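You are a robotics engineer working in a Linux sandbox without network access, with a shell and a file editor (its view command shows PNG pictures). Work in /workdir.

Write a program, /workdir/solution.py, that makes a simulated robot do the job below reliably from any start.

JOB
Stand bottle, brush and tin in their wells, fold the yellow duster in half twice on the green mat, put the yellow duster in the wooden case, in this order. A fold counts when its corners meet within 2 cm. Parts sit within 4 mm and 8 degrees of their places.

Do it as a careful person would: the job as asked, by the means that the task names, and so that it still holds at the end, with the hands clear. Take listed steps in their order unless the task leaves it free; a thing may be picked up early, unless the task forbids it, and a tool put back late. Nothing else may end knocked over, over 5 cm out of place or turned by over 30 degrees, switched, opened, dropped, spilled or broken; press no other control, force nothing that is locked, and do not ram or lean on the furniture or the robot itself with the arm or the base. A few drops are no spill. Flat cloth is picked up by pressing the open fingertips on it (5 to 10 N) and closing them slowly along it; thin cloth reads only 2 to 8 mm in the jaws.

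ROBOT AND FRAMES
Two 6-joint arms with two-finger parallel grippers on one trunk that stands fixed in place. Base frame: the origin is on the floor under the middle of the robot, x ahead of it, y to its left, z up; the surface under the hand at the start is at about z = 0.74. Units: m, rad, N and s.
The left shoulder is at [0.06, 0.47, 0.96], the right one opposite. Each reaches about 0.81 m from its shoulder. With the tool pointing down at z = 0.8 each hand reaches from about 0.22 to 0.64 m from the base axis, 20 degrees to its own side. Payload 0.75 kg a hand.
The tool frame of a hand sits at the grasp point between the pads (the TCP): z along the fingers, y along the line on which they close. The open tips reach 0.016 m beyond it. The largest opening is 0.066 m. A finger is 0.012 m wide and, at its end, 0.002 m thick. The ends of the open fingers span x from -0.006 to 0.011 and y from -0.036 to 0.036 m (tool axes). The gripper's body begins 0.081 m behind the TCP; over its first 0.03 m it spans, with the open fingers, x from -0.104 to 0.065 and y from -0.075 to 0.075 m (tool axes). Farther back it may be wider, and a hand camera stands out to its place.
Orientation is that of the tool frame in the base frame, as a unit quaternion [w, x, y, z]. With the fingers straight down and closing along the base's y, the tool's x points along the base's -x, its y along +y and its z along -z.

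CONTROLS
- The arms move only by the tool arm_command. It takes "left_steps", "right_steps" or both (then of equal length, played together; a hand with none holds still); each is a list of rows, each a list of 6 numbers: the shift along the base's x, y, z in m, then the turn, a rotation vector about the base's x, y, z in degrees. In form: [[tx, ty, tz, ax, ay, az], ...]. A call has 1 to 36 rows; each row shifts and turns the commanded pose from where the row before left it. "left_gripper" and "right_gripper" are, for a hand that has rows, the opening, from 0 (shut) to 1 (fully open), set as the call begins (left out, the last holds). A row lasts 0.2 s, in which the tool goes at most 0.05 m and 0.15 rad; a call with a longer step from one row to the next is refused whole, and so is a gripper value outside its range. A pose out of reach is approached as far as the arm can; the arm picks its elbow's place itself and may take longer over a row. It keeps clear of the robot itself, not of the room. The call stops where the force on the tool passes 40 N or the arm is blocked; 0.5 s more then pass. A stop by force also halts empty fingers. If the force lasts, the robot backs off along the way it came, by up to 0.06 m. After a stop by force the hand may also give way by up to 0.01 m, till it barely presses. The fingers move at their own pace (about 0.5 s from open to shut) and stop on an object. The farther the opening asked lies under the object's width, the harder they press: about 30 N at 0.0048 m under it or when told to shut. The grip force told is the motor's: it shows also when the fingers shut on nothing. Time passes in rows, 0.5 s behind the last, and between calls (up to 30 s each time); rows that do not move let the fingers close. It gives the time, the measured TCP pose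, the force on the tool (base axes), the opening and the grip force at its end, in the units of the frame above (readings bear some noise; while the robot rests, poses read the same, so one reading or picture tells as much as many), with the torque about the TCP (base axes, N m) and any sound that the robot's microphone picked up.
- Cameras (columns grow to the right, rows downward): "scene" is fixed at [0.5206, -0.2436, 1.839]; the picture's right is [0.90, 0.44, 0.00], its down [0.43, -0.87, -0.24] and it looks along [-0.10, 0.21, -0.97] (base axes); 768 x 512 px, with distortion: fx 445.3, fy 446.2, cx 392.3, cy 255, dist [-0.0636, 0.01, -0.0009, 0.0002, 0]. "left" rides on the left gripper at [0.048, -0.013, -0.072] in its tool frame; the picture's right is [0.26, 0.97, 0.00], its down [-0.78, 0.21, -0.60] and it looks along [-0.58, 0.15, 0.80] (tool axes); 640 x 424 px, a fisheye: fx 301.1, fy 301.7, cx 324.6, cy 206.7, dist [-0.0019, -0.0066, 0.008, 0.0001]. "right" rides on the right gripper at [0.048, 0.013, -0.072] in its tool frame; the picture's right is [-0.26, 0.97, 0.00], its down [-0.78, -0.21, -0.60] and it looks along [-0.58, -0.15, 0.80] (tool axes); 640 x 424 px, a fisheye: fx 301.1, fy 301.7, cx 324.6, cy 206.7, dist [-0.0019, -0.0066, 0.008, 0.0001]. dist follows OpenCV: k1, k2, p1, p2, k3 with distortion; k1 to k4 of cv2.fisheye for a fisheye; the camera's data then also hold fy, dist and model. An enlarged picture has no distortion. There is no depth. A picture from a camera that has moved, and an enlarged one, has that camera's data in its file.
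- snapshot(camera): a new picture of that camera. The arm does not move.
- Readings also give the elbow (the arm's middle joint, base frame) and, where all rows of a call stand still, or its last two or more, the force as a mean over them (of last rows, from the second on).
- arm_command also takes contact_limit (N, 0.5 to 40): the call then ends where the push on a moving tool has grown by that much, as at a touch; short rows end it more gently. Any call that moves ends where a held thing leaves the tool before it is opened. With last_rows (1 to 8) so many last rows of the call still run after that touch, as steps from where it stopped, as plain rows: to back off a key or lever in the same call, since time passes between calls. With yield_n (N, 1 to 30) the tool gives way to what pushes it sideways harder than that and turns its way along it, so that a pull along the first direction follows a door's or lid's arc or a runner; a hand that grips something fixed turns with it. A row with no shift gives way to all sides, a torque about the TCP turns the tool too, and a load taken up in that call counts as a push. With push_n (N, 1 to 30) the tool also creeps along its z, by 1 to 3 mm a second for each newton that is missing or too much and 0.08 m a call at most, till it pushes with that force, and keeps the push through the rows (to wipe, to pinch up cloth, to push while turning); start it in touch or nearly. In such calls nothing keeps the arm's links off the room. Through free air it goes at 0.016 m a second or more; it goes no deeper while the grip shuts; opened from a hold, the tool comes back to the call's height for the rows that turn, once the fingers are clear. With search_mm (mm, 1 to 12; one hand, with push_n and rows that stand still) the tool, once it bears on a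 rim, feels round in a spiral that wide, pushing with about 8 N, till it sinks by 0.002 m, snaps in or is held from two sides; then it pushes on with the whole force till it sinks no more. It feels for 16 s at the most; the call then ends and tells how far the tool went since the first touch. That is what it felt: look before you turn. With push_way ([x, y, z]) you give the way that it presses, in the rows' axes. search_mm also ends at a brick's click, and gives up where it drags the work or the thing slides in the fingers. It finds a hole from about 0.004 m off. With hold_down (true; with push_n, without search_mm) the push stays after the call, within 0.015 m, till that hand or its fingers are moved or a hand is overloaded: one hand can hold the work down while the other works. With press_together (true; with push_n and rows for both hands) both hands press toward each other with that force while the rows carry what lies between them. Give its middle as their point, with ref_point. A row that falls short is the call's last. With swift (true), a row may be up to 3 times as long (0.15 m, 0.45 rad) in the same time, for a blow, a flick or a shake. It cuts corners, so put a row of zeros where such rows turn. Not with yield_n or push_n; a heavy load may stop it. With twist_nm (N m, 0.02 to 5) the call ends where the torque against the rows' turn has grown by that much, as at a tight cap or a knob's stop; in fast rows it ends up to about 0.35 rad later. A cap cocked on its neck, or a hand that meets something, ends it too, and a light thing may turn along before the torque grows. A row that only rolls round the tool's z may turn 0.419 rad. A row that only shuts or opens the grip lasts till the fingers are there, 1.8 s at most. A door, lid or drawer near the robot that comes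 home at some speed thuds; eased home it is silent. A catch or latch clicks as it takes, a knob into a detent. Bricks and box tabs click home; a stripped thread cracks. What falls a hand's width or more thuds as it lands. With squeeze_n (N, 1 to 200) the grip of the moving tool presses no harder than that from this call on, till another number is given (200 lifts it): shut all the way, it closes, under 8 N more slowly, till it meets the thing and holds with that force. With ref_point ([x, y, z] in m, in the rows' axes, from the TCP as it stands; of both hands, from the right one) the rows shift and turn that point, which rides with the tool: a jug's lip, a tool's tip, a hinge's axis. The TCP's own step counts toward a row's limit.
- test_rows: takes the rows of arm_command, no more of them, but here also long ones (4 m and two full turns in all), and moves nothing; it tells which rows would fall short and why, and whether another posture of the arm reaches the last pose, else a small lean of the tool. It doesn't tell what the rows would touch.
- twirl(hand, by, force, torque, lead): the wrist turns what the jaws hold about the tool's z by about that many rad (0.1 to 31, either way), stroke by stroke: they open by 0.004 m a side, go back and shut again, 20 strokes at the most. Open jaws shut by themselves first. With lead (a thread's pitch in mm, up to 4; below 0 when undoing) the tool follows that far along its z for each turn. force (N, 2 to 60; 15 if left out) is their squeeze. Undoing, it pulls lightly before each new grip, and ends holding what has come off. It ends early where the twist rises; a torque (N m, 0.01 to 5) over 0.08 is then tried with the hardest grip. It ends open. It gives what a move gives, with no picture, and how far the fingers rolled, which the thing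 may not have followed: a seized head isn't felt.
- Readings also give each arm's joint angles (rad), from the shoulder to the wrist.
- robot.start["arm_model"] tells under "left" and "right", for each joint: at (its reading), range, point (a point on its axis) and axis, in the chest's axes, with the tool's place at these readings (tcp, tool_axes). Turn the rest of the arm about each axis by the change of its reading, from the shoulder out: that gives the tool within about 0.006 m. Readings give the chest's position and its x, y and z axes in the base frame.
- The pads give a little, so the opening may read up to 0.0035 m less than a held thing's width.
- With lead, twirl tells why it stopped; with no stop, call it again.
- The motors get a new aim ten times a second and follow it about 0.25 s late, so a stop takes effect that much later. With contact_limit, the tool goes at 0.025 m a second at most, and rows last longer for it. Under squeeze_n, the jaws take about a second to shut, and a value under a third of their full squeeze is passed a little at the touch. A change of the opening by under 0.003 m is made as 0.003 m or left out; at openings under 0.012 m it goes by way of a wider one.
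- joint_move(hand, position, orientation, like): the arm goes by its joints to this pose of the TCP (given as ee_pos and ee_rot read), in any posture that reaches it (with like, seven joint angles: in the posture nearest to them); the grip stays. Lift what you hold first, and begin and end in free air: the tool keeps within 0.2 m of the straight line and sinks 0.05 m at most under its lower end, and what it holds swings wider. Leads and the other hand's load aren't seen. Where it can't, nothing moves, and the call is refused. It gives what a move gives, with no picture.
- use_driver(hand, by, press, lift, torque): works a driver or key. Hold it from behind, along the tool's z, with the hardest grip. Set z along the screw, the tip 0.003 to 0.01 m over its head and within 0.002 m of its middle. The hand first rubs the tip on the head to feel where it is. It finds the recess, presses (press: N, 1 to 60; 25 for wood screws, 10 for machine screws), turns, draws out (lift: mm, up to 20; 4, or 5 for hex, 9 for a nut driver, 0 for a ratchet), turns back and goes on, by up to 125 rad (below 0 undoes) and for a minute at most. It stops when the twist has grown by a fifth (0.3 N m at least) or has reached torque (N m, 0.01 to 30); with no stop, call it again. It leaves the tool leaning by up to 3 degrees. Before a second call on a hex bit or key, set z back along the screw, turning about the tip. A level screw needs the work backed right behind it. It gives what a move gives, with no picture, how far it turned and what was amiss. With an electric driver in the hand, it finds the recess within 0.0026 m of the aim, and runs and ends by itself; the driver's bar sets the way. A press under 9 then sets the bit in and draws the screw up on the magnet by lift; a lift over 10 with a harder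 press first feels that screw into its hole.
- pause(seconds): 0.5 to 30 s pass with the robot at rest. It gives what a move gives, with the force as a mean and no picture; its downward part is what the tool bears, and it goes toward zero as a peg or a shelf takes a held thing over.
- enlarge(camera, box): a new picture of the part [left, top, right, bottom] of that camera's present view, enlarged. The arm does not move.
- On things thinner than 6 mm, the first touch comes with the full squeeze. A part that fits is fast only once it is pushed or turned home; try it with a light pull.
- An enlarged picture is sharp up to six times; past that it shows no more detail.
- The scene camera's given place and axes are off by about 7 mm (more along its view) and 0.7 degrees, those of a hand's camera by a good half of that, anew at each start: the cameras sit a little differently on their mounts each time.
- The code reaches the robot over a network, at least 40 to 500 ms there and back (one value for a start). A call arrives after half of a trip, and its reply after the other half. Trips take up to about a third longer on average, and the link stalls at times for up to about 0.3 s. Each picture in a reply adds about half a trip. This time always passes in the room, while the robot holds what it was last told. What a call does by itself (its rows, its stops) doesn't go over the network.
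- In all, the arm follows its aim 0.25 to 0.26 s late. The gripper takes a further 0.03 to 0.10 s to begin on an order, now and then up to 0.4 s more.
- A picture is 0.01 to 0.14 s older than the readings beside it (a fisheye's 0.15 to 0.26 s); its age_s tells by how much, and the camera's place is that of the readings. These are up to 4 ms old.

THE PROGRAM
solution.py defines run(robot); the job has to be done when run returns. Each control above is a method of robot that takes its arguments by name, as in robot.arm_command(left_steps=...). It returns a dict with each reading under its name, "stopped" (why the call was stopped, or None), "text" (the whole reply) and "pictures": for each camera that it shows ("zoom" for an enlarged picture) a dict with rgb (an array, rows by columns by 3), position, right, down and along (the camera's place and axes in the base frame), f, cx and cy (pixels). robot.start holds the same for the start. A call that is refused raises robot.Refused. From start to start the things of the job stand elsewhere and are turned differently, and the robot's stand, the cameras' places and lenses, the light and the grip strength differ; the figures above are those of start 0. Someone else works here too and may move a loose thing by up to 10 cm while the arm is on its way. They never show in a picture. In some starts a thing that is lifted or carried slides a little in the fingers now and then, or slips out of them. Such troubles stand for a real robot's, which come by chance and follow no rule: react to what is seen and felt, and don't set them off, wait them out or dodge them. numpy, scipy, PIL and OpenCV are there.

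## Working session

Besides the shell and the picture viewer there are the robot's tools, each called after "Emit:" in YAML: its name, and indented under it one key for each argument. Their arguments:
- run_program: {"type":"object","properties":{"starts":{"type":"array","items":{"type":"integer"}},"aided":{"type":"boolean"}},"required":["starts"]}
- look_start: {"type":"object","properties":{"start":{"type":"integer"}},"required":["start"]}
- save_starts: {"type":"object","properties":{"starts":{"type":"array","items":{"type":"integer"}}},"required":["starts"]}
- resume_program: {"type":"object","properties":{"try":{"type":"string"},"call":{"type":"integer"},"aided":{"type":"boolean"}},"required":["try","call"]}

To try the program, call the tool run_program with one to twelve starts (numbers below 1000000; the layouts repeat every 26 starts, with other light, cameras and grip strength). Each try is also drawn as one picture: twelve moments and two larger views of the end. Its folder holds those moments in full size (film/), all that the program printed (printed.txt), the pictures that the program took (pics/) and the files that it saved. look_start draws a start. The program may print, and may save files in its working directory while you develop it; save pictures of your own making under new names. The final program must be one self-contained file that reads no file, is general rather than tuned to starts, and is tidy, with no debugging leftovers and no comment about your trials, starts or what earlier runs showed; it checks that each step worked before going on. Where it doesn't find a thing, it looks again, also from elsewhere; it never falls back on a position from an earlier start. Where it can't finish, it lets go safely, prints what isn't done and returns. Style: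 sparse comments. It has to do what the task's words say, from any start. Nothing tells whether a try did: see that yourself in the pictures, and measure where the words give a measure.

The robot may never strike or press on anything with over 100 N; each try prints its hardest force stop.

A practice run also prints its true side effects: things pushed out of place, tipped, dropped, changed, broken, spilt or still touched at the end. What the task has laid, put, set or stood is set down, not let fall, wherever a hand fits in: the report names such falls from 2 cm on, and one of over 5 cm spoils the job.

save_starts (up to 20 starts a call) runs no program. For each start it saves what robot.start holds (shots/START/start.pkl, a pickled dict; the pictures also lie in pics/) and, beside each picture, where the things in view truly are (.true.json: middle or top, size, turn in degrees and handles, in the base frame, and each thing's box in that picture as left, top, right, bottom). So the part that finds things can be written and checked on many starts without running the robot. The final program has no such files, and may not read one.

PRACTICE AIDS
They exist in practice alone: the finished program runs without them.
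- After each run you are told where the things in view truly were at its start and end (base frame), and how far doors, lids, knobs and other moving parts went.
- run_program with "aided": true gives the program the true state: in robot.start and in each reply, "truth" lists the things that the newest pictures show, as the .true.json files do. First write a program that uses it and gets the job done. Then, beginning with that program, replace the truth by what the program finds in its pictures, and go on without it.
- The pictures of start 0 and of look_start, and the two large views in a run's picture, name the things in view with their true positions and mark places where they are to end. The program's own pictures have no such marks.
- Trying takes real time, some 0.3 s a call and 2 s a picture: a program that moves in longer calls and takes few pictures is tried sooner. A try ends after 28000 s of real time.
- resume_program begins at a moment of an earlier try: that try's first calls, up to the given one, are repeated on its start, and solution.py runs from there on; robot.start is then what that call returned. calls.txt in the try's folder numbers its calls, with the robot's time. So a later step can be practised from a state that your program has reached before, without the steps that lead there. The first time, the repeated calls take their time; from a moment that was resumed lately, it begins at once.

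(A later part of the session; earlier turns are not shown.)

```bash
cd /workdir && cat src/c_fit.py src/d_survey.py
```

```text
# ---------------------------------------------------------------- fitting shapes to pictures

def tones(rgb):
    """Log red/green, log green/blue and log brightness."""
    v = np.log(np.asarray(rgb, np.float32) + 6)
    return np.stack([v[..., 0] - v[..., 1], v[..., 1] - v[..., 2], v.mean(-1)], -1)


def sample(image, pixels):
    uv = np.asarray(pixels, np.float32)
    grid = uv.reshape(len(uv), -1, 2)
    out = cv2.remap(image, grid[..., 0], grid[..., 1], cv2.INTER_LINEAR, borderMode=cv2.BORDER_REPLICATE)
    return out.reshape(uv.shape[:-1] + image.shape[2:])


class Edges:
    """Points on a shape's edges, with their direction, a way into the shape and the tone step to expect."""

    def __init__(self):
        self.parts = []

    def add(self, points, along, inward, step, keep=True, either=0):
        rows = np.hstack([np.broadcast_to(v, points.shape) for v in (points, along, inward, step, either)])
        self.parts.append(rows[np.broadcast_to(keep, len(rows))])

    def table(self):
        return np.split(np.vstack(self.parts), [3, 6, 9], 1)


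def strength(change, step):
    """A change of tone, weighed by the step expected and by the weights for a step either way."""
    return (change * step[..., :3]).sum(-1) + norm(change * step[..., 3:])


class Fit:
    def __init__(self, pose, info, share, count, error):
        self.pose, self.info, self.share, self.count, self.error = pose, info, share, count, error


def seen_edges(pic, shape, pose, hidden):
    points, along, inward, step = shape(pose.inv() @ pic.pose.p).table()
    uv = pic.project(pose @ points)
    t = unit(pic.project(pose @ (points + 1e-4 * along)) - uv)
    n = t[:, ::-1] * [-1, 1]
    n *= np.sign(((pic.project(pose @ (points + 1e-4 * inward)) - uv) * n).sum(1))[:, None]
    keep = pic.holds(uv, 4) & ((pose @ points - pic.pose.p) @ pic.pose.R[:, 2] > 0.01)
    if hidden is not None:
        keep &= sample(hidden, uv) == 0
    return points[keep], uv[keep], n[keep], step[keep]


def pixel_slopes(pic, pose, points, uv, spread):
    return np.stack([pic.project(pose.nudged(s * 1e-3) @ points) - uv for s in spread.T], -1) * 1e3


def search_shape(pic, shape, pose, spread, hidden):
    """Cross-entropy search, coarse to fine, for the pose whose edges show the expected contrast."""
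    rng = np.random.default_rng(0)
    k = spread.shape[1]
    mean, cov = np.zeros(k), np.eye(k)
    for _ in range(7):
        at = pose.nudged(spread @ mean)
        points, uv, n, step = seen_edges(pic, shape, at, hidden)
        if len(points) < 12:
            break
        few = slice(None, None, len(points) // 160 + 1)
        points, uv, n, step = points[few], uv[few], n[few], step[few]
        slopes = pixel_slopes(pic, at, points, uv, spread)
        tries = rng.multivariate_normal(np.zeros(k), cov, 900)
        moves = np.einsum("ijk,mk->mij", slopes, tries)
        scale = np.clip(0.5 * np.sqrt(((moves * n).sum(-1) ** 2).mean()), 1.5, 12)
        image = tones(cv2.GaussianBlur(pic.rgb, (0, 0), scale / 2))
        contrast = sample(image, uv + moves + scale * n) - sample(image, uv + moves - scale * n)
        score = np.clip(strength(contrast, step), -0.3, 1).mean(1) - 0.002 * ((tries + mean) ** 2).sum(1)
        best = tries[np.argsort(-score)[:40]]
        mean, cov = mean + best.mean(0), 0.8 * np.cov(best.T).reshape(k, k) + 0.12 * cov
    return mean


def match_edges(image, uv, n, step, reach):
    """Offset along each normal of the nearest edge with the expected tone step; NaN where there is none."""
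    s = np.arange(-reach - 2, reach + 2.25, 0.5)
    line = uv[:, None] + s[:, None] * n[:, None]
    side = n[:, None, ::-1] * [-1, 1]
    rgb = sum(sample(image, line + d * side) for d in (-1.5, -0.5, 0.5, 1.5)) / 4
    tone = tones(rgb)
    contrast = strength(tone[:, 8:] - tone[:, :-8], step[:, None])
    slope = norm(rgb[:, 6:-2] - rgb[:, 2:-6])
    s = s[4:-4]
    peak = (slope[:, 1:-1] >= slope[:, :-2]) & (slope[:, 1:-1] > slope[:, 2:]) & (contrast[:, 1:-1] > 0.35)
    worth = np.minimum(contrast, 1.5) * np.sqrt(slope) * np.exp(-0.7 * (s / reach) ** 2)
    i, rows = np.where(peak, worth[:, 1:-1], -1).argmax(1) + 1, np.arange(len(uv))
    a, b, c = slope[rows, i - 1], slope[rows, i], slope[rows, i + 1]
    return np.where(peak.any(1), s[i] + 0.25 * (c - a) / np.maximum(2 * b - a - c, 1e-6), np.nan)


def fit_shape(pic, shape, pose, spread, hidden=None, search=True):
    """Fit a shape to a picture. The columns of spread are the likely shifts and turns of its pose."""
    spread = np.diag(spread) if np.ndim(spread) == 1 else spread
    spread = spread[:, norm(spread.T) > 0]
    u = search_shape(pic, shape, pose, spread, hidden) if search else np.zeros(spread.shape[1])
    image = cv2.GaussianBlur(pic.rgb.astype(np.float32), (0, 0), 0.7)
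    for reach in (6, 4, 3, 2.5):
        at = pose.nudged(spread @ u)
        points, uv, n, step = seen_edges(pic, shape, at, hidden)
        offset = match_edges(image, uv, n, step, reach) if len(points) else np.zeros(0)
        found = np.isfinite(offset)
        if found.sum() < 8:
            return Fit(pose, np.zeros((6, 6)), 0.0, 0, np.inf)
        full = np.einsum("ijk,ij->ik", pixel_slopes(pic, at, points, uv, np.eye(6) * 0.01), n)[found] * 100
        slopes, offset, du = full @ spread, offset[found], np.zeros(len(u))
        for width in np.array([1, 0.6, 0.4, 0.3]) * reach:
            weight = 0.25 / (1 + ((offset - slopes @ du) / width) ** 2) ** 2
            normal = slopes.T @ (slopes * weight[:, None]) + np.eye(len(u))
            du = np.linalg.solve(normal, slopes.T @ (weight * offset) - u)
        u = u + du
    left = np.abs(offset - slopes @ du)
    good = left < 1.5
    return Fit(pose.nudged(spread @ u), full.T @ (full * weight[:, None]), good.sum() / len(points),
               int(good.sum()), np.sqrt(np.mean(np.minimum(left, 1.5) ** 2)))


def sway(pic, pose, shift, turn):
    """The spread of a shape's seeming pose that comes from an uncertain camera."""
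    spread = np.diag([shift] * 3 + [turn] * 3)
    spread[:3, 3:] = turn * np.cross(np.eye(3), pose.p - pic.pose.p).T
    return spread


# ---------------------------------------------------------------- shapes of the case and the parts

CASE_HALF, CASE_HIGH, WALL, FLOOR = np.array([0.13, 0.105]), 0.028, 0.006, 0.005
INSERT_X, INSERT_TOP = 0.0672, 0.019
WELL_X = 0.097
WELL_Y = {"bottle": 0.0735, "brush": 0.0019, "tin": -0.0716}
PLAY = 0.0013
BOTTLE_R, TIN_R = 0.016, 0.02
BRUSH_HALF = np.array([0.04, 0.015])

WOOD_ON_MAT = np.array([3.0, 0, 0])
FOAM_ON_WOOD = np.array([-3.0, -2.5, -0.8])
LIGHTER = np.array([0, 0, 4.0])


def ring(radius, z, n=40):
    a = np.arange(n) * 2 * np.pi / n
    out = np.c_[np.cos(a), np.sin(a), 0 * a]
    return out * radius + UP * z, np.cross(UP, out), out


def rectangle(half, z, gap=0.004, trim=0.003):
    rows = []
    for k in range(4):
        out, along = flat(k * np.pi / 2), flat((k + 1) * np.pi / 2)
        length = half[1 - k % 2] - trim
        for s in np.linspace(-length, length, int(2 * length / gap) + 1):
            rows.append([out * half[k % 2] + along * s + UP * z, along, out])
    return np.array(rows).transpose(1, 0, 2)


def grazing(eye, points, along, out, radius):
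    """The outline of a rounded edge whose axis runs through the points."""
    n = unit(np.cross(along, points - eye))
    n *= np.sign((n * out).sum(1))[:, None]
    return points + radius * n, n


RIM = rectangle(CASE_HALF - WALL / 2, CASE_HIGH - WALL / 2, 0.003, 0.008)
FOOT = rectangle(CASE_HALF - WALL / 2, WALL / 2, 0.004, 0.008)
INSERT_HALF = np.array([(CASE_HALF[0] - WALL - INSERT_X) / 2, CASE_HALF[1] - WALL])
INSERT = rectangle(INSERT_HALF, INSERT_TOP, 0.002)
WELL_RIMS = {"bottle": ring(BOTTLE_R + PLAY, INSERT_TOP, 56), "tin": ring(TIN_R + PLAY, INSERT_TOP, 64),
             "brush": rectangle(BRUSH_HALF[::-1] + PLAY, INSERT_TOP, 0.002)}


def facing(eye, points, out):
    return (unit(eye - points) * out).sum(1)


def case_shape(eye, filled=()):
    edges = Edges()
    points, along, out = RIM
    outline, n = grazing(eye, points, along, out, WALL / 2)
    edges.add(outline, along, -n, WOOD_ON_MAT, facing(eye, outline, out) < -0.02)
    points, along, out = FOOT
    edges.add(grazing(eye, points, along, -UP, WALL / 2)[0], along, UP, WOOD_ON_MAT, facing(eye, points, out) > 0.1)

    def at_level(points, z):
        return points + (eye - points) * ((z - points[:, 2]) / (eye[2] - points[:, 2]))[:, None]

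    def over_rim(points):
        return (np.abs(at_level(points, CASE_HIGH - 0.001)[:, :2]) < CASE_HALF - WALL + 1e-4).all(1)

    points, along, out = INSERT
    points = points + [INSERT_X + INSERT_HALF[0], 0, 0]
    front = (out[:, 0] < -0.5) & (facing(eye, points, out) > 0)
    edges.add(points, along, -out, FOAM_ON_WOOD, ~front & over_rim(points))
    edges.add(points, along, -out, LIGHTER, front & (facing(eye, points, out) > 0.2) & over_rim(points))
    points = points - UP * (INSERT_TOP - FLOOR)
    edges.add(points, along, UP, FOAM_ON_WOOD, front & over_rim(points))

    for name, (points, along, out) in WELL_RIMS.items():
        if name in filled:
            continue
        middle = np.array([WELL_X, WELL_Y[name], 0])

        def within(p):
            if name == "brush":
                return (np.abs(p - middle)[:, :2] < BRUSH_HALF[::-1] + PLAY).all(1)
            return norm((p - middle)[:, :2]) < norm(points[0, :2])

        top = points + middle
        low = top - UP * (INSERT_TOP - FLOOR)
        on_floor = within(at_level(top, FLOOR))
        edges.add(top, along, out, FOAM_ON_WOOD, on_floor & over_rim(top))
        edges.add(top, along, out, LIGHTER, ~on_floor & (np.abs(facing(eye, top, out)) > 0.2) & over_rim(top))
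        edges.add(low, along, out, FOAM_ON_WOOD, within(at_level(low, INSERT_TOP)) & over_rim(low))
    return edges


BLUE, RED = np.array([-1.0, -1.0, 0]), np.array([1.6, -0.4, 0])
PALE_WOOD, ANY_STEP = np.array([0, 1.0, 0.4]), np.array([2.0, 2.0, 1.2])
LABEL, SHOULDER_Z, NECK_R, CAP_R, CAP_Z = (0.0175, 0.0535), 0.057, 0.0085, 0.0096, (0.0695, 0.084)
LID_R, BRUSH_ROUND = 0.018, 0.003


def bottle_shape(eye):
    edges = Edges()

    def past_cap(points):
        line = points[:, None] + unit(eye - points)[:, None] * np.linspace(0.002, 0.05, 17)[:, None]
        return ~((norm(line[..., :2]) < CAP_R + 0.001) & (line[..., 2] > CAP_Z[0]) & (line[..., 2] < CAP_Z[1])).any(1)

    for z, inward in ((0.002, UP), (LABEL[0], -UP), (LABEL[1], UP)):
        points, along, out = ring(BOTTLE_R + 0.0002, z, 56)
        edges.add(points, along, inward, BLUE, facing(eye, points, out) > 0.12)
    points, along, out = ring(BOTTLE_R, SHOULDER_Z, 56)
    slope = np.array([SHOULDER_Z - CAP_Z[0], NECK_R - BOTTLE_R])
    seen = (facing(eye, points, out) < 0) & (facing(eye, points, -slope[0] * out - slope[1] * UP) > 0)
    edges.add(points, along, -out, BLUE, seen & past_cap(points), ANY_STEP)
    points, along, out = ring(CAP_R, CAP_Z[0], 40)
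    edges.add(points, along, -UP, BLUE - LIGHTER / 4, facing(eye, points, out) > 0.03)
    points, along, out = ring(CAP_R, CAP_Z[1], 40)
    edges.add(points, along, out, BLUE - LIGHTER / 2, facing(eye, points, out) < 0.03)
    return edges


def tin_shape(eye):
    edges = Edges()
    points, along, out = ring(LID_R, 0.034, 72)
    edges.add(points, along, -out, RED, eye[2] > 0.034)
    return edges


def glaring_tin_shape(eye):
    edges = Edges()
    points, along, out = ring(TIN_R - 0.0006, 0.0335, 72)
    edges.add(points, along, -out, [0, -1.0, 1.5], eye[2] > 0.034)
    return edges


def brush_shape(eye):
    edges = Edges()
    middle, half = UP * 0.019, np.r_[BRUSH_HALF - [0.0006, 0.0003], 0.019] - BRUSH_ROUND
    for k in range(3):
        along, u, v = np.roll(np.eye(3), -k, 0)
        for a, b in ((u, v), (u, -v), (-u, v), (-u, -v)):
            points = middle + (a + b) * half + along * np.linspace(-half[k], half[k], int(half[k] / 0.001))[:, None]
            outline, n = grazing(eye, points, along, a + b, BRUSH_ROUND)
            edges.add(outline, along, -n, PALE_WOOD, (n @ a > 0) & (n @ b > 0), ANY_STEP)
    return edges


# ---------------------------------------------------------------- finding the case, and surveying the robot on it

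def corners_of(middle, half):
    signs = np.array([[a, b, c] for a in (-1, 1) for b in (-1, 1) for c in (-1, 1)])
    return np.asarray(middle, float) + signs * half


class TopView:
    """A picture redrawn on a level plane; rows run along x, columns along y."""

    def __init__(self, pic, low, high, z, cell):
        self.low, self.z, self.cell = np.array(low[:2], float), z, cell
        x, y = np.meshgrid(np.arange(low[0], high[0], cell), np.arange(low[1], high[1], cell), indexing="ij")
        self.points = np.stack([x, y, 0 * x + z], -1)
        self.pixels = pic.project(self.points)
        self.seen = pic.holds(self.pixels) & ((self.points - pic.pose.p) @ pic.pose.R[:, 2] > 0)
        self.rgb = sample(pic.rgb, self.pixels)

    def point(self, column, row):
        return np.r_[self.low + self.cell * np.array([row, column]), self.z]


def case_guesses(pic):
    view = TopView(pic, [0.1, -0.5], [0.9, 0.6], TABLE + INSERT_TOP, 0.004)
    red, warm, _ = tones(cv2.GaussianBlur(view.rgb, (0, 0), 0.7)).transpose(2, 0, 1)
    green = np.clip((0.1 - red) / 0.12, 0, 1)
    wood = np.clip((red + warm - 0.42) / 0.2, 0, 1) * np.clip((red - 0.15) / 0.1, 0, 1)
    foam = (1 - green) * np.clip((0.62 - red - warm) / 0.15, 0, 1)
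    x, y = np.mgrid[-46:47, -46:47] * view.cell
    found = []
    for yaw in np.radians(np.arange(0, 360, 10)):
        u, v = x * np.cos(yaw) + y * np.sin(yaw), y * np.cos(yaw) - x * np.sin(yaw)
        out = np.maximum(np.abs(u) - CASE_HALF[0], np.abs(v) - CASE_HALF[1])
        holes = (np.abs(u - WELL_X) < 0.019) & (np.abs(v) < 0.092)
        zones = [(green, (out > 0.005) & (out < 0.02)), (wood, (out < -0.008) & (u < INSERT_X - 0.006)),
                 (foam, (out < -WALL) & (u > INSERT_X) & ~holes)]
        score = sum(cv2.filter2D(m * view.seen, -1, (z / z.sum()).astype(np.float32), borderType=0) for m, z in zones)
        _, best, _, at = cv2.minMaxLoc(score)
        found.append((best, Pose(at_height(view.point(*at), TABLE), rot_z(yaw))))
    return [pose for _, pose in sorted(found, key=lambda f: -f[0])[:4]]


def level_spread(shift, turn):
    return np.array([shift, shift, 0, 0, 0, turn])


def finger_shape(eye):
    edges = Edges()
    lines = [([5.9, 28.1, 3], [-11.5, 32.9, -45], 22, [1, 0, 0]), ([14, 30.7, 3], [19.7, 42.7, -25], 22, [-1, 0, 0]),
             ([5.9, 28.1, 3], [14, 28.1, 3], 8, [0, 0, -1])]
    for mirror in ([1e-3, 1e-3, 1e-3], [1e-3, -1e-3, 1e-3]):
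        for a, b, n, inward in lines:
            points = np.linspace(a, b, n + 2)[1:-1] * mirror
            edges.add(points, unit(points[1] - points[0]), inward, -0.6 * LIGHTER)
    return edges


def finger_mask(pic, width, grow=0.002):
    """Where the fingers hide the view of their hand's camera."""
    mask = np.zeros(pic.rgb.shape[:2], np.uint8)
    blade = np.array([[-1.5, 0, 16], [8.5, 0, 16], [8.5, 2, 16], [-17, 0, -58], [-17, 25, -58], [19, 0, -40],
                      [19, 22, -40]]) / 1e3
    root = corners_of([0.009, 0.015, -0.053], [0.026, 0.012, 0.008])
    for mirror in ([1, 1, 1], [1, -1, 1]):
        for part in (blade, root):
            points = (part + [0, width / 2, 0]) * mirror
            points = (points[:, None] + corners_of([0, 0, 0], grow)).reshape(-1, 3)
            hull = cv2.convexHull(np.clip(pic.project(pic.tool @ points), -3e3, 3e3).astype(np.int32))
            cv2.fillConvexPoly(mask, hull, 255)
    return mask


class Survey:
    """Joint offsets, camera mounts and the case's place, adjusted together to all sights of the case."""

    SPREAD = np.r_[([0.015, 0.008, 0.008, 0.04, 0.02, 0.03] + [0.003] * 3 + [0.005] * 3) * 2,
                   [0.005] * 3, [0.008] * 3, 0.05, 0.05, 0.2]

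    def __init__(self, rig, case):
        self.rig, self.first, self.case = rig, case, case
        self.sights, self.u = [], np.zeros(len(self.SPREAD))

    def add(self, pic, fit, arm=None, fingers=False):
        axes = np.kron(np.eye(2), pic.pose.R)
        doubt = np.linalg.inv(axes.T @ fit.info @ axes + np.eye(6)) + np.diag([0.0005] * 3 + [0.001] * 3) ** 2
        weights = np.linalg.cholesky(np.linalg.inv(doubt)).T
        self.sights.append((arm, arm and pic.q, fingers, pic.pose.inv() @ fit.pose, weights))

    def unpack(self, u):
        x = u * self.SPREAD
        return ({arm: x[12 * i:12 * i + 12] for i, arm in enumerate(self.rig.arms)},
                self.rig.overview.told.nudged(x[24:30]), self.first.nudged(np.r_[x[30:32], 0, 0, 0, x[32]]))

    def misfit(self, u):
        errors, overview, case = self.unpack(u)
        out = [u]
        for arm, q, fingers, seen, weights in self.sights:
            camera = arm.mount.nudged(errors[arm][6:]) if arm else overview
            if arm and not fingers:
                camera = forward(arm.side, q + errors[arm][:6]) @ camera
            out.append(weights @ seen.gap(camera.inv() @ (Pose() if fingers else case)))
        return np.concatenate(out)

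    def solve(self):
        self.u = least_squares(self.misfit, self.u, loss="soft_l1", f_scale=2.5, max_nfev=12).x
        errors, self.rig.overview.pose, self.case = self.unpack(self.u)
        for arm, x in errors.items():
            arm.q = arm.q + x[:6] - arm.offsets
            arm.offsets, arm.mount_error = x[:6], x[6:]

    def views(self, arm, count=5):
        """Reachable poses, as unlike as can be, from which the hand sees the case."""
        rng = np.random.default_rng(0)
        options = []
        for _ in range(700):
            axes = tool_axes(rng.uniform(-1.7, 1.7), rng.uniform(-0.15, 0.5)) @ rot_z(rng.uniform(-0.3, 0.3))
            sight = axes @ arm.mount.R @ unit(np.array([0, -0.33, 1]))
            eye = self.case @ [0.02, 0, 0] + rng.uniform(-0.04, 0.04, 3) * [1, 1, 0]
            eye = eye + sight * rng.uniform(0.21, 0.3) / min(sight[2], -0.1)
            pose = Pose(eye - axes @ arm.mount.p, axes)
            q = inverse(arm.side, pose)
            if slack(q) > 0.1 and pose.p[2] > TABLE + 0.14 and pose.p[0] > 0.27 and sight[2] < -0.55:
                options.append(q)
        options, chosen = np.array(options), []
        while len(options) and len(chosen) < count:
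            others = np.array(chosen or [options.mean(0)])
            chosen.append(options[norm(options[:, None] - others).min(1).argmax()])
        return [forward(arm.side, q) for q in sorted(chosen, key=lambda q: q[5])]

    def run(self):
        pic = self.rig.look(self.case @ corners_of([0, 0, 0.015], [0.15, 0.12, 0.015]))
        fit = fit_shape(pic, case_shape, self.case, sway(pic, self.case, 0.005, 0.008))
        if fit.share > 0.4:
            self.add(pic, fit)
        for arm in self.rig.arms[::-1]:
            for pose in self.views(arm):
                self.rig.travel({arm: pose}, rest=1)
                pic = arm.look()
                fit = fit_shape(pic, case_shape, self.case, sway(pic, self.case, 0.008, 0.045), pic.hidden)
                if fit.share > 0.55 and fit.count > 150:
                    self.add(pic, fit, arm)
                fit = fit_shape(pic, finger_shape, pic.tool, sway(pic, pic.tool, 0.003, 0.004))
                if fit.share > 0.8:
                    self.add(pic, fit, arm, fingers=True)
            self.solve()
            self.rig.park(arm)


def find_case(rig):
    pic = rig.look()
    fits = [fit_shape(pic, case_shape, pose, level_spread(0.008, 0.08)) for pose in case_guesses(pic)]
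    best = max(fits, key=lambda fit: fit.share)
    return best.pose if best.share > 0.4 else None
```

```bash
cd /workdir && cat src/e_parts.py src/g_wells.py
```

```text
# ---------------------------------------------------------------- room for the hand

def lattice(low, high, gap):
    axes = [np.linspace(a, b, int((b - a) / gap) + 2) for a, b in zip(low, high)]
    points = np.stack(np.meshgrid(*axes), -1).reshape(-1, 3)
    return points[((points == low) | (points == high)).any(1)]


HAND_BODY = np.vstack([lattice([-0.04, -0.075, -0.15], [0.04, 0.075, -0.081], 0.026),
                       lattice([-0.104, -0.028, -0.16], [-0.04, 0.028, -0.081], 0.026),
                       lattice([0.03, -0.025, -0.11], [0.065, 0.025, -0.065], 0.02)])
FINGER = np.array([[x, y, z] for z in np.r_[16:-20:-5, -28:-65:-12]
                   for x in np.linspace(np.interp(z, [-58, 16], [-17, -1.5]), np.interp(z, [-40, 16], [19, 8.5]), 3)
                   for y in (0, np.interp(z, [-40, 16], [22, 2]))]) / 1e3


def hand_points(width):
    finger = FINGER + [0, width / 2, 0]
    return np.vstack([HAND_BODY, finger, finger * [1, -1, 1]])


class Solid:
    """An upright prism with rounded sides, standing on the origin of its pose."""

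    def __init__(self, pose, half, height, radius=0.0):
        self.pose, self.half, self.height, self.radius = pose, np.array(half), height, radius

    def distance(self, points):
        p = (points - self.pose.p) @ self.pose.R
        side = np.abs(p[..., :2]) - self.half
        side = norm(side.clip(0)) + side.max(-1).clip(None, 0) - self.radius
        top = np.abs(p[..., 2] - self.height / 2) - self.height / 2
        return np.hypot(side.clip(0), top.clip(0)) + np.maximum(side, top).clip(None, 0)


STAND = Solid(Pose([0, 0, 0]), [0.18, 0.8], 0.83)


def case_solids(case):
    x, y = CASE_HALF - WALL / 2
    return [Solid(case @ Pose([k * x, 0, 0]), [WALL / 2, y], CASE_HIGH) for k in (-1, 1)] + \
           [Solid(case @ Pose([0, k * y, 0]), [x, WALL / 2], CASE_HIGH) for k in (-1, 1)]


def room(poses, points, solids):
    """The least gap between points that ride on the poses and the solids."""
    points = np.vstack([pose @ points for pose in poses])
    return min(solid.distance(points).min() for solid in solids + [STAND])


# ---------------------------------------------------------------- the parts

def cover(pic, points):
    """Mark what lies behind a convex thing as hidden."""
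    if ((points - pic.pose.p) @ pic.pose.R[:, 2]).max() > 0:
        cv2.fillConvexPoly(pic.hidden, cv2.convexHull(np.clip(pic.project(points), -3e3, 3e3).astype(np.int32)), 255)


class Part:
    """A thing that goes into a well. Its pose is that of its foot; a long one lies along its x."""

    def __init__(self, name, shapes, half, radius, height, hold, mark):
        self.name, self.shapes, self.half, self.radius = name, shapes, np.array(half), radius
        self.height, self.hold, self.mark = height, hold, mark
        self.width, self.round = 2 * (half[1] + radius), radius > 0
        self.pose, self.seated = None, False
        self.well = Pose([WELL_X, WELL_Y[name], FLOOR], rot_z(np.pi / 2))
        rims = [ring(radius, z, 12) if self.round else rectangle(self.half, z, 0.015, 0) for z in (0, height / 2, height)]
        self.points = np.vstack([rim[0] for rim in rims])

    @property
    def solid(self):
        return Solid(self.pose, self.half, self.height, self.radius)

    def hull(self, pose):
        return pose @ (self.points + unit(self.points * [1, 1, 0]) * 0.002)

    def turns(self):
        """The turns about its upright axis that leave it looking the same."""
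        return [Pose(R=rot_z(a)) for a in np.arange(0, 2 * np.pi - 0.01, np.pi / 12 if self.round else np.pi)]

    def like(self, pose, other):
        """The pose, among those that look the same, that is turned most like the other."""
        turn = wrap((pose.inv() @ other).yaw)
        return pose @ Pose(R=rot_z(turn if self.round else turn - wrap(turn, np.pi)))

    def grasp(self, tilt):
        """The hand's pose in the part's frame."""
        axes = tool_axes(0, tilt)
        return Pose(UP * self.hold - axes @ [0.003, 0, 0.004], axes)

    def fit(self, pic, pose, spread, search=True):
        fits = [fit_shape(pic, shape, pose, spread, pic.hidden, search) for shape in self.shapes]
        return next((fit for fit in fits if fit.share > 0.6), max(fits, key=lambda fit: fit.share))

    def guesses(self, pic, low, high):
        """Places where a patch of the part's size and colour stands out on all sides."""
        cue, z, inner, outer = self.mark
        view = TopView(pic, low, high, TABLE + z, 0.002)
        feature = cue(*sample(tones(cv2.GaussianBlur(pic.rgb, (0, 0), 1)), view.pixels).transpose(2, 0, 1))
        clear = view.seen & (sample(pic.hidden, view.pixels) == 0)
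        x, y = np.mgrid[-28:29, -28:29] * view.cell
        found = []
        for yaw in [0.0] if self.round else np.arange(12) * np.pi / 12:
            u, v = x * np.cos(yaw) + y * np.sin(yaw), y * np.cos(yaw) - x * np.sin(yaw)
            out = np.hypot(u, v) - self.radius if self.round else np.maximum(np.abs(u) - self.half[0], np.abs(v) - self.half[1])
            sector = np.round(np.arctan2(v / self.width, u / (self.half[0] + self.radius) / 2) * 4 / np.pi) % 8
            inside, around = ((out > a) & (out < b) for a, b in (inner, outer))
            zones = [inside] + [around & (sector == k) for k in range(8)]
            inside, *around = [cv2.filter2D(feature, -1, np.float32(zone / zone.sum())) for zone in zones]
            steps = np.sort(inside - around, 0)
            score = (0.3 * steps[0] + 0.4 * steps[1] + 0.3 * steps[2]) * clear
            peaks = np.argwhere((score == cv2.dilate(score, np.ones((21, 21)))) & (score > 0.07))
            found += [(score[i, j], Pose(at_height(view.point(j, i), TABLE), rot_z(yaw))) for i, j in peaks]
        best = []
        for score, pose in sorted(found, key=lambda f: -f[0]):
            if len(best) < 3 and all(norm(pose.p - other.p) > 0.02 for other in best):
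                best.append(pose)
        return best

    def find(self, pic, low, high, closer=None):
        """Where it stands in that area, or None. closer takes a picture of a place."""
        for pose in self.guesses(pic, low, high):
            view = closer(pose) if closer else pic
            fit = self.fit(view, pose, np.hstack([np.diag(level_spread(0.003, 0.1)), sway(view, pose, 0.003, 0.003)]))
            if fit.share > 0.4 and fit.count > 14:
                return Pose(at_height(fit.pose.p, TABLE), rot_z(fit.pose.yaw))
        return None


def all_parts():
    blue = lambda red, warm, light: 3 * np.clip(-0.1 - red - warm, 0, 0.7)
    pale = lambda red, warm, light: 3 * np.minimum(red, 0.1) + 2 * warm + 1.2 * light
    lid = lambda red, warm, light: red - 1.5 * warm + 1.2 * light
    return [Part("bottle", [bottle_shape], [0, 0], BOTTLE_R, 0.084, 0.04, (blue, 0.06, (-0.008, 0.001), (0.01, 0.02))),
            Part("brush", [brush_shape], BRUSH_HALF, 0, 0.038, 0.029, (pale, 0.038, (-0.012, -0.002), (0.002, 0.014))),
            Part("tin", [tin_shape, glaring_tin_shape], [0, 0], TIN_R, 0.034, 0.027,
                 (lid, 0.034, (-0.01, -0.002), (0.003, 0.01)))]


# ---------------------------------------------------------------- the case and its wells

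AREA = np.array([[0.17, -0.3, TABLE], [0.82, 0.66, TABLE]])
CASE_BOX = corners_of([0, 0, CASE_HIGH / 2], np.r_[CASE_HALF, CASE_HIGH / 2])
HIGH, HOVER = TABLE + 0.165, INSERT_TOP - FLOOR + 0.006


class Slipped(Trouble):
    pass


class Bench:
    """Where the case and the parts are, and how the left hand moves them."""

    def __init__(self, rig, case):
        self.rig, self.arm, self.case, self.parts = rig, rig.left, case, all_parts()
        self.cloth = []

    def solids(self, but=None):
        return case_solids(self.case) + [p.solid for p in self.parts if p is not but and p.pose is not None]

    def set_case(self, pose):
        self.case = Pose(at_height(pose.p, TABLE), rot_z(pose.yaw))
        for part in self.parts:
            if part.seated:
                part.pose = self.case @ part.well

    def fit_case(self, pic, guess, spread, held=None):
        filled = [part for part in self.parts if part.seated or part is held]
        for part in filled:
            cover(pic, part.hull(guess @ part.well) if part.seated else part.hull(part.pose))
        return fit_shape(pic, lambda eye: case_shape(eye, [p.name for p in filled if p.seated]), guess, spread, pic.hidden)

    def see_case(self, guess=None):
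        """Find the case again from above."""
        self.rig.park()
        for _ in range(3):
            guess = guess or self.case
            pic = self.rig.look(guess @ corners_of([0, 0, 0.015], [0.17, 0.145, 0.015]))
            fit = self.fit_case(pic, guess, level_spread(0.012, 0.06))
            print('case %.2f' % fit.share, mm(fit.pose.p - guess.p)[:2], '%.1f' % np.degrees(fit.pose.yaw))  #dev
            if fit.share > 0.45:
                return self.set_case(fit.pose)
            guess = find_case(self.rig)
        raise Trouble("the case is not in sight")

    def locate(self, parts):
        """Find loose parts from above; failing that, with the hand's camera from several places."""
        rig, arm = self.rig, self.arm
        rig.park()
        for part in parts:
            part.pose = None
        for view in [None] + [(x, y) for y in (0.25, 0.45, 0.05) for x in (0.3, 0.52)]:
            if view is None:
                pic, (low, high) = rig.look(), AREA
            else:
                point = np.array([*view, TABLE + 0.2])
                rig.travel({arm: arm.reach(point, tool_axes(heading(point - SHOULDER[arm.side])))},
                           grips={arm: FULL_OPEN}, rest=1)
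                pic, low, high = arm.look(), np.maximum(point - 0.2, AREA[0]), np.minimum(point + 0.25, AREA[1])
            closer = None if view else lambda pose: rig.look(corners_of(pose.p + UP * 0.04, 0.06))
            keep(pic, f'locate{view}')  #dev
            cover(pic, self.case @ CASE_BOX)
            for part in self.parts:
                if part.pose is not None:
                    cover(pic, part.hull(part.pose))
                elif part in parts:
                    part.pose = part.find(pic, low, high, closer)
                    (view or not part.pose) and print('found', part.name, view, part.pose and mm(part.pose.p)[:2])  #dev
            if all(part.pose is not None for part in parts):
                return
        raise Trouble("not found: " + ", ".join(part.name for part in parts if part.pose is None))

    def ease(self, poses, width, solids):
        """Over 1 where the poses are well in reach and leave the hand room."""
        free = min(slack(inverse(self.arm.side, pose)) for pose in poses)
        return free - 1 if free < 0 else min(free / 0.15, room(poses, hand_points(width), solids) / 0.008, 1.5)

    def plan(self, part, goal):
        """One grasp that suits both places: the part's pose at each, and the hand's on it."""
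        solids, plans = self.solids(part), []
        for tilt in np.radians([0, 8, 16, 24, 32, 40, -8, -16]):
            hand, ends = part.grasp(tilt), []
            for place, width in ((part.pose, part.width + 0.02), (goal, part.width + 0.002)):
                options = []
                for turn in part.turns():
                    pose = place @ turn @ hand
                    way = UP if place is goal else -pose.R[:, 2]
                    ease = self.ease([pose + way * d for d in (0, 0.02, 0.05)], width, solids)
                    options.append((ease - 0.08 * abs(inverse(self.arm.side, pose)[5]), place @ turn))
                ends.append(max(options, key=lambda option: option[0]))
            eases = sorted(ease for ease, _ in ends)
            plans.append((eases[0] + 0.3 * eases[1] - 0.8 * abs(tilt), eases[0], ends[0][1], ends[1][1], hand))
        best = max(plans, key=lambda plan: plan[0])
        print(part.name, '%.1f/%.0f' % (best[1], np.degrees(np.arcsin(best[4].R[0, 2]))))  #dev
        return best[1:]

    def sight(self, part, near, shift):
        """The standing part as the hand's camera sees it, or None."""
        pic = self.arm.look()
        fit = part.fit(pic, near, np.hstack([np.diag(level_spread(shift, 8 * shift)), sway(pic, near, 0.003, 0.006)]))
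        self.n = getattr(self, 'n', 0) + 1; keep(pic, f'{part.name}{self.n:02d}_see', near=(near.p, near.R))  #dev
        (fit.share < .5 or norm(fit.pose.p - near.p) > .007) and print('see %.2f' % fit.share, mm(fit.pose.p - near.p, near.yaw))  #dev
        if fit.share < 0.42 or fit.count < 20:
            return None
        middle = fit.pose @ (UP * part.hold)
        return Pose(middle - UP * part.hold, near.R if part.round else rot_z(fit.pose.yaw))

    def take(self, part, goal):
        """Pick the part up. Returns its pose at the goal and the hand's pose on it."""
        rig, arm = self.rig, self.arm
        opening = min(part.width + 0.024, FULL_OPEN)
        for _ in range(5):
            _, place, to, hand = self.plan(part, goal)
            back = -(place @ hand).R[:, 2]
            above = back * (HIGH - (place @ hand).p[2]) / back[2]
            rig.travel({arm: place @ hand + above}, grips={arm: FULL_OPEN}, rest=1)
            seen = self.sight(part, place, 0.007)
            if seen is not None and norm(seen.p - place.p) < 0.025:
                place = Pose(at_height(seen.p, TABLE), seen.R)
                arm.follow([place @ hand + back * (part.height + 0.035 - part.hold)], 0.025, rest=1)
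                seen = self.sight(part, place, 0.003)
            if seen is not None and norm(seen.p - place.p) < 0.015:
                place = seen
                arm.follow([place @ hand + back * (part.height + 0.025 - part.hold), place @ hand], 0.012,
                           grips={arm: opening}, rest=1)
                place = self.sight(part, place, 0.001) or place
                rig.settle({arm: place @ hand}, 0.003, 1)
                arm.grip(0, 5)
                print('shut %.1f' % (arm.width * 1e3), mm(arm.pose.p - (place @ hand).p, place.yaw))  #dev
                if -0.005 < arm.width - part.width < 0.002:
                    shift = (place.inv() @ arm.pose.p - hand.p) * [1, 0, 1]
                    return to, hand + shift
                arm.grip(opening, 3)
            arm.follow([arm.aim + back * (HIGH - arm.aim.p[2]) / back[2]], 0.02)
            self.locate([part])
        raise Trouble(f"the {part.name} could not be picked up")

    def glide(self, poses, step, **options):
        """Straight lines for the hand, which turns the way its joints allow."""
        arm, path = self.arm, []
        arm.rebase()
        start, q = arm.aim.p, arm.q
        for pose in poses:
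            goal = inverse(arm.side, pose)
            n = int(max(norm(pose.p - start) / step, np.abs(goal - q).max() / 0.13)) + 1
            path += [inverse(arm.side, Pose(start + (pose.p - start) * t, forward(arm.side, q + (goal - q) * t).R))
                     for t in np.linspace(0, 1, n + 1)[1:]]
            start, q = pose.p, goal
        return self.rig.play({arm: path}, **options)

    def check_hold(self, part):
        if self.arm.width < part.width - 0.008:
            raise Slipped(f"the {part.name} slipped out of the hand")

    def carry(self, part, to, hand, least):
        """Bring the part over its goal on the lowest way that has room."""
        arm, start, end, solids = self.arm, self.arm.pose, to @ hand, self.solids(part)
        points = np.vstack([hand_points(part.width), hand.inv() @ part.points])
        a, b = (inverse(arm.side, pose) for pose in (start, end))
        turned = forward(arm.side, (a + b) / 2).R
        ways = []
        for height in np.arange(least, 0.125, 0.02):
            z = TABLE + hand.p[2] + height
            for aside in (0, 0.06, -0.06, 0.11, -0.11):
                via = (start.p + end.p) / 2 + np.cross(UP, unit(end.p - start.p)) * aside
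                way = [Pose(at_height(p, z), R) for p, R in ((start.p, start.R), (via, turned), (end.p, end.R))]
                if slack(inverse(arm.side, way[1])) > 0.02 or not aside:
                    gap = room([p.toward(q, t) for p, q in zip(way, way[1:]) for t in np.linspace(0.1, 0.9, 9)], points, solids)
                    ways.append((min(gap, 0.013) - 0.05 * height - 0.005 * abs(aside), way))
        way = max(ways, key=lambda option: option[0])[1]
        self.rig.lift([arm], way[0].p[2] - start.p[2], holding=True)
        self.check_hold(part)
        self.glide(way[1:], 0.025, holding=True, rest=1)
        print('carried', mm(way[0].p - start.p)[2], '%.1f' % (arm.width * 1e3))  #dev
        self.check_hold(part)

    def in_hand(self, part, pic, hand):
        """The hand's pose on the held part: between the jaws it can only slide and swivel."""
        pose, (x, y, z) = pic.tool @ hand.inv(), pic.tool.R.T
        turn = lambda axis: np.r_[np.cross(axis, pose.p - pic.tool.p), axis]
        spread = np.array([np.r_[x * 0.003, 0, 0, 0], np.r_[y * 0.0007, 0, 0, 0], np.r_[z * 0.004, 0, 0, 0],
                           turn(x) * 0.004, turn(y) * 0.1, turn(z) * 0.006]).T
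        fit = part.fit(pic, pose, spread)
        self.share = fit.share  #dev
        return fit.pose.inv() @ pic.tool if fit.share > 0.45 else hand

    def release(self, part, gap):
        arm = self.arm
        arm.grip(part.width + gap, 4)
        arm.q = arm.joints
        arm.follow([arm.aim + UP * 0.004, arm.aim + UP * 0.025], 0.008, free=False)
        back = -arm.aim.R[:, 2]
        arm.follow([arm.aim + back * (part.height + 0.01 - part.hold)], 0.02, grips={arm: FULL_OPEN}, rest=1)

    def rise(self):
        self.arm.follow([Pose(at_height(self.arm.aim.p, max(HIGH, self.arm.aim.p[2])), self.arm.aim.R)])

    def put_aside(self, part, spot):
        arm = self.arm
        to, hand = self.take(part, Pose(spot))
        self.carry(part, to, hand, 0.02)
        hand = self.in_hand(part, arm.look(), hand)
        arm.follow([to @ hand + UP * 0.01, to @ hand - UP * 0.001], 0.008, holding=True, rest=1)
        self.release(part, 0.012)
        self.rise()
        part.pose = to

    def over_well(self, part, case, hand):
        """From one picture: the case, the hand's pose on the part, and the part's pose in its well."""
        self.check_hold(part)
        pic = self.arm.look()
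        self.n += 1; keep(pic, f'{part.name}{self.n:02d}_over', case=(case.p, case.R), hand=(hand.p, hand.R))  #dev
        hand = self.in_hand(part, pic, hand)
        part.pose = pic.tool @ hand.inv()
        well = case @ part.well
        spread = np.hstack([sway(pic, case, 0.003, 0.006), np.diag(level_spread(0.003, 0.01))])
        spread[:3, -1] = 0.02 * np.cross(UP, case.p - well.p)
        spread[5, -1] = 0.02
        fit = self.fit_case(pic, case, spread, part)
        self.info = '%.1f/%.1f/%d' % (self.share, fit.share, fit.count)  #dev
        case = fit.pose if fit.share > 0.4 and fit.count > 25 else case
        return case, hand, part.like(case @ part.well, part.pose)

    def corner_first(self, part, seat, hand):
        """Dip the tilted part's low corner into the well, walk it to the wall in light touches, and set it upright."""
        arm, way = self.arm, self.case.R @ unit(np.array([-1.0, -1.0, 0]))

        def held(tilt, shift, depth):
            R = rot(np.cross(UP, way) * tilt) @ seat.R
            height = INSERT_TOP - FLOOR - depth - (part.points @ R.T)[:, 2].min()
            return Pose(seat.p + way * shift + UP * height, R) @ hand

        depth = -0.004
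        self.depth = []  #dev
        arm.rebase()
        for shift in np.linspace(-0.005, 0.005, 5):
            deeper = np.clip(depth + 0.007, 0.008, 0.016)
            arm.follow([held(0.22, shift, depth - 0.0015), held(0.22, shift, deeper)], 0.004, free=False, holding=True)
            depth = deeper + arm.aim.p[2] - arm.pose.p[2]
            self.depth.append(round(depth * 1e3))  #dev
            arm.q = arm.joints
        arm.follow([held(0.22, 0.004, depth - 0.001), held(0.08, 0.003, depth - 0.001), held(0, 0.001, depth),
                    held(0, 0, max(depth + 0.003, 0.014))], 0.003, free=False, holding=True, rest=1)

    def insert(self, part):
        arm = self.arm
        to, hand = self.take(part, self.case @ part.well)
        self.carry(part, to, hand, 0.04)
        case, hand, seat = self.over_well(part, self.case, hand)
        for _ in range(4):
            for _ in range(3):
                self.glide([seat @ hand + UP * HOVER], 0.01, holding=True, rest=1)
                case, hand, seat = self.over_well(part, case, hand)
                if norm(seat.p + UP * HOVER - part.pose.p) < 0.005:
                    break
            t0 = mm(seat.p - part.pose.p),  #dev
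            self.corner_first(part, seat, hand)
            case, hand, seat = self.over_well(part, case, hand)
            miss = seat.inv() @ part.pose
            print(*t0, self.depth, '>', mm(miss.p), '%.0f' % np.degrees(miss.lean))  #dev
            if miss.p[2] < 0.0045 and miss.lean < 0.09:
                break
            self.rig.lift([arm], 0.03, holding=True)
        self.release(part, 0.005)
        part.seated = True
        self.set_case(self.case)
        self.rise()

    def swept(self, goal, points):
        return np.min([Solid(self.case.toward(goal, t), CASE_HALF, 1).distance(points) for t in np.linspace(0, 1, 12)], 0)

    def in_the_way(self, goal):
        gaps = [(part, *(self.swept(g, part.pose @ part.points).min() for g in (goal, self.case)))
                for part in self.parts if not part.seated]
        return [part for part, gap, now in gaps if gap < min(0.03, now - 0.004)]

    def working_place(self):
        """A place for the case with all wells in easy reach and few parts in the way."""
        places = [Pose([x, y, TABLE]) for x in np.arange(0.36, self.case.p[0] + 0.02, 0.02)
                  for y in np.arange(self.case.p[1], 0.4, 0.02)]
        return min(places, key=lambda place: len(self.in_the_way(place)) + 2 * norm(place.p - self.case.p)
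                   + 30 * max(0, norm((place @ self.parts[-1].well.p - SHOULDER[self.arm.side])[:2]) - 0.595))

    def free_spot(self, part, goal):
        spots = np.array([[x, y, TABLE] for x in np.arange(0.3, 0.56, 0.02) for y in np.arange(0.15, 0.6, 0.02)])
        gap = np.min([self.swept(goal, spots)] + [p.solid.distance(spots) for p in self.parts if p is not part], 0)
        return spots[(norm(spots - part.pose.p) + 10 * (0.085 - gap).clip(0)).argmin()]

    def slide(self, goal):
        """Slide the case along the table by its wall."""
        rig, arm = self.rig, self.arm
        way, opening, options = unit(goal.p - self.case.p), 0.03, []
        loose = [p.solid for p in self.parts if not p.seated]
        inside = [p.solid for p in self.parts if p.seated] + self.cloth
        for point, along, _ in zip(*rectangle(CASE_HALF - WALL / 2, 0.014, 0.015, 0.025)):
            for facing_way in (along, -along) if point[0] < INSERT_X - 0.02 else ():
                poses = [arm.reach(place @ point, tool_axes(place.yaw + heading(facing_way)), quiet=True)
                         for place in (self.case.toward(goal, t) for t in np.linspace(0, 1, 6))]
                ease = min(self.ease(poses, opening, loose), self.ease(poses[:1], opening, inside))
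                lever = abs(np.cross(self.case.R @ point, way)[2])
                lean = max(np.arccos(-pose.R[2, 2]) for pose in poses)
                options.append((min(ease, 1) - 6 * lever - 2 * lean - 0.05 * abs(inverse(arm.side, poses[0])[5]), poses))
        poses = max(options, key=lambda option: option[0])[1]
        rig.travel({arm: Pose(at_height(poses[0].p, HIGH), poses[0].R)}, grips={arm: FULL_OPEN})
        arm.follow([poses[0] + UP * 0.06], rest=1)
        pic = arm.look()
        fit = self.fit_case(pic, self.case, sway(pic, self.case, 0.005, 0.012))
        print('wall %.2f' % fit.share, mm((fit.pose @ self.case.inv() @ poses[0]).p - poses[0].p), mm(self.case.inv() @ poses[0].p)[:2])  #dev
        if fit.share < 0.4:
            self.rise()
            return self.see_case()
        shift = fit.pose @ (self.case.inv() @ poses[0].p) - poses[0].p
        poses = [pose + shift * [1, 1, 0] for pose in poses]
        arm.follow([poses[0] + UP * 0.03, poses[0]], 0.015, grips={arm: opening}, rest=1)
        arm.grip(0, 4)
        if 0.002 < arm.width < 0.011:
            arm.follow(poses[1:], 0.012, free=False, rest=1)
            for _ in range(2):
                rig.nudge({arm: (poses[-1].p - arm.pose.p) * [1, 1, 0]})
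        moved = arm.pose.p - poses[0].p
        arm.grip(0.02, 3)
        rig.lift([arm], 0.04)
        self.rise()
        self.see_case(Pose(self.case.p + moved * [1, 1, 0], goal.R))
```

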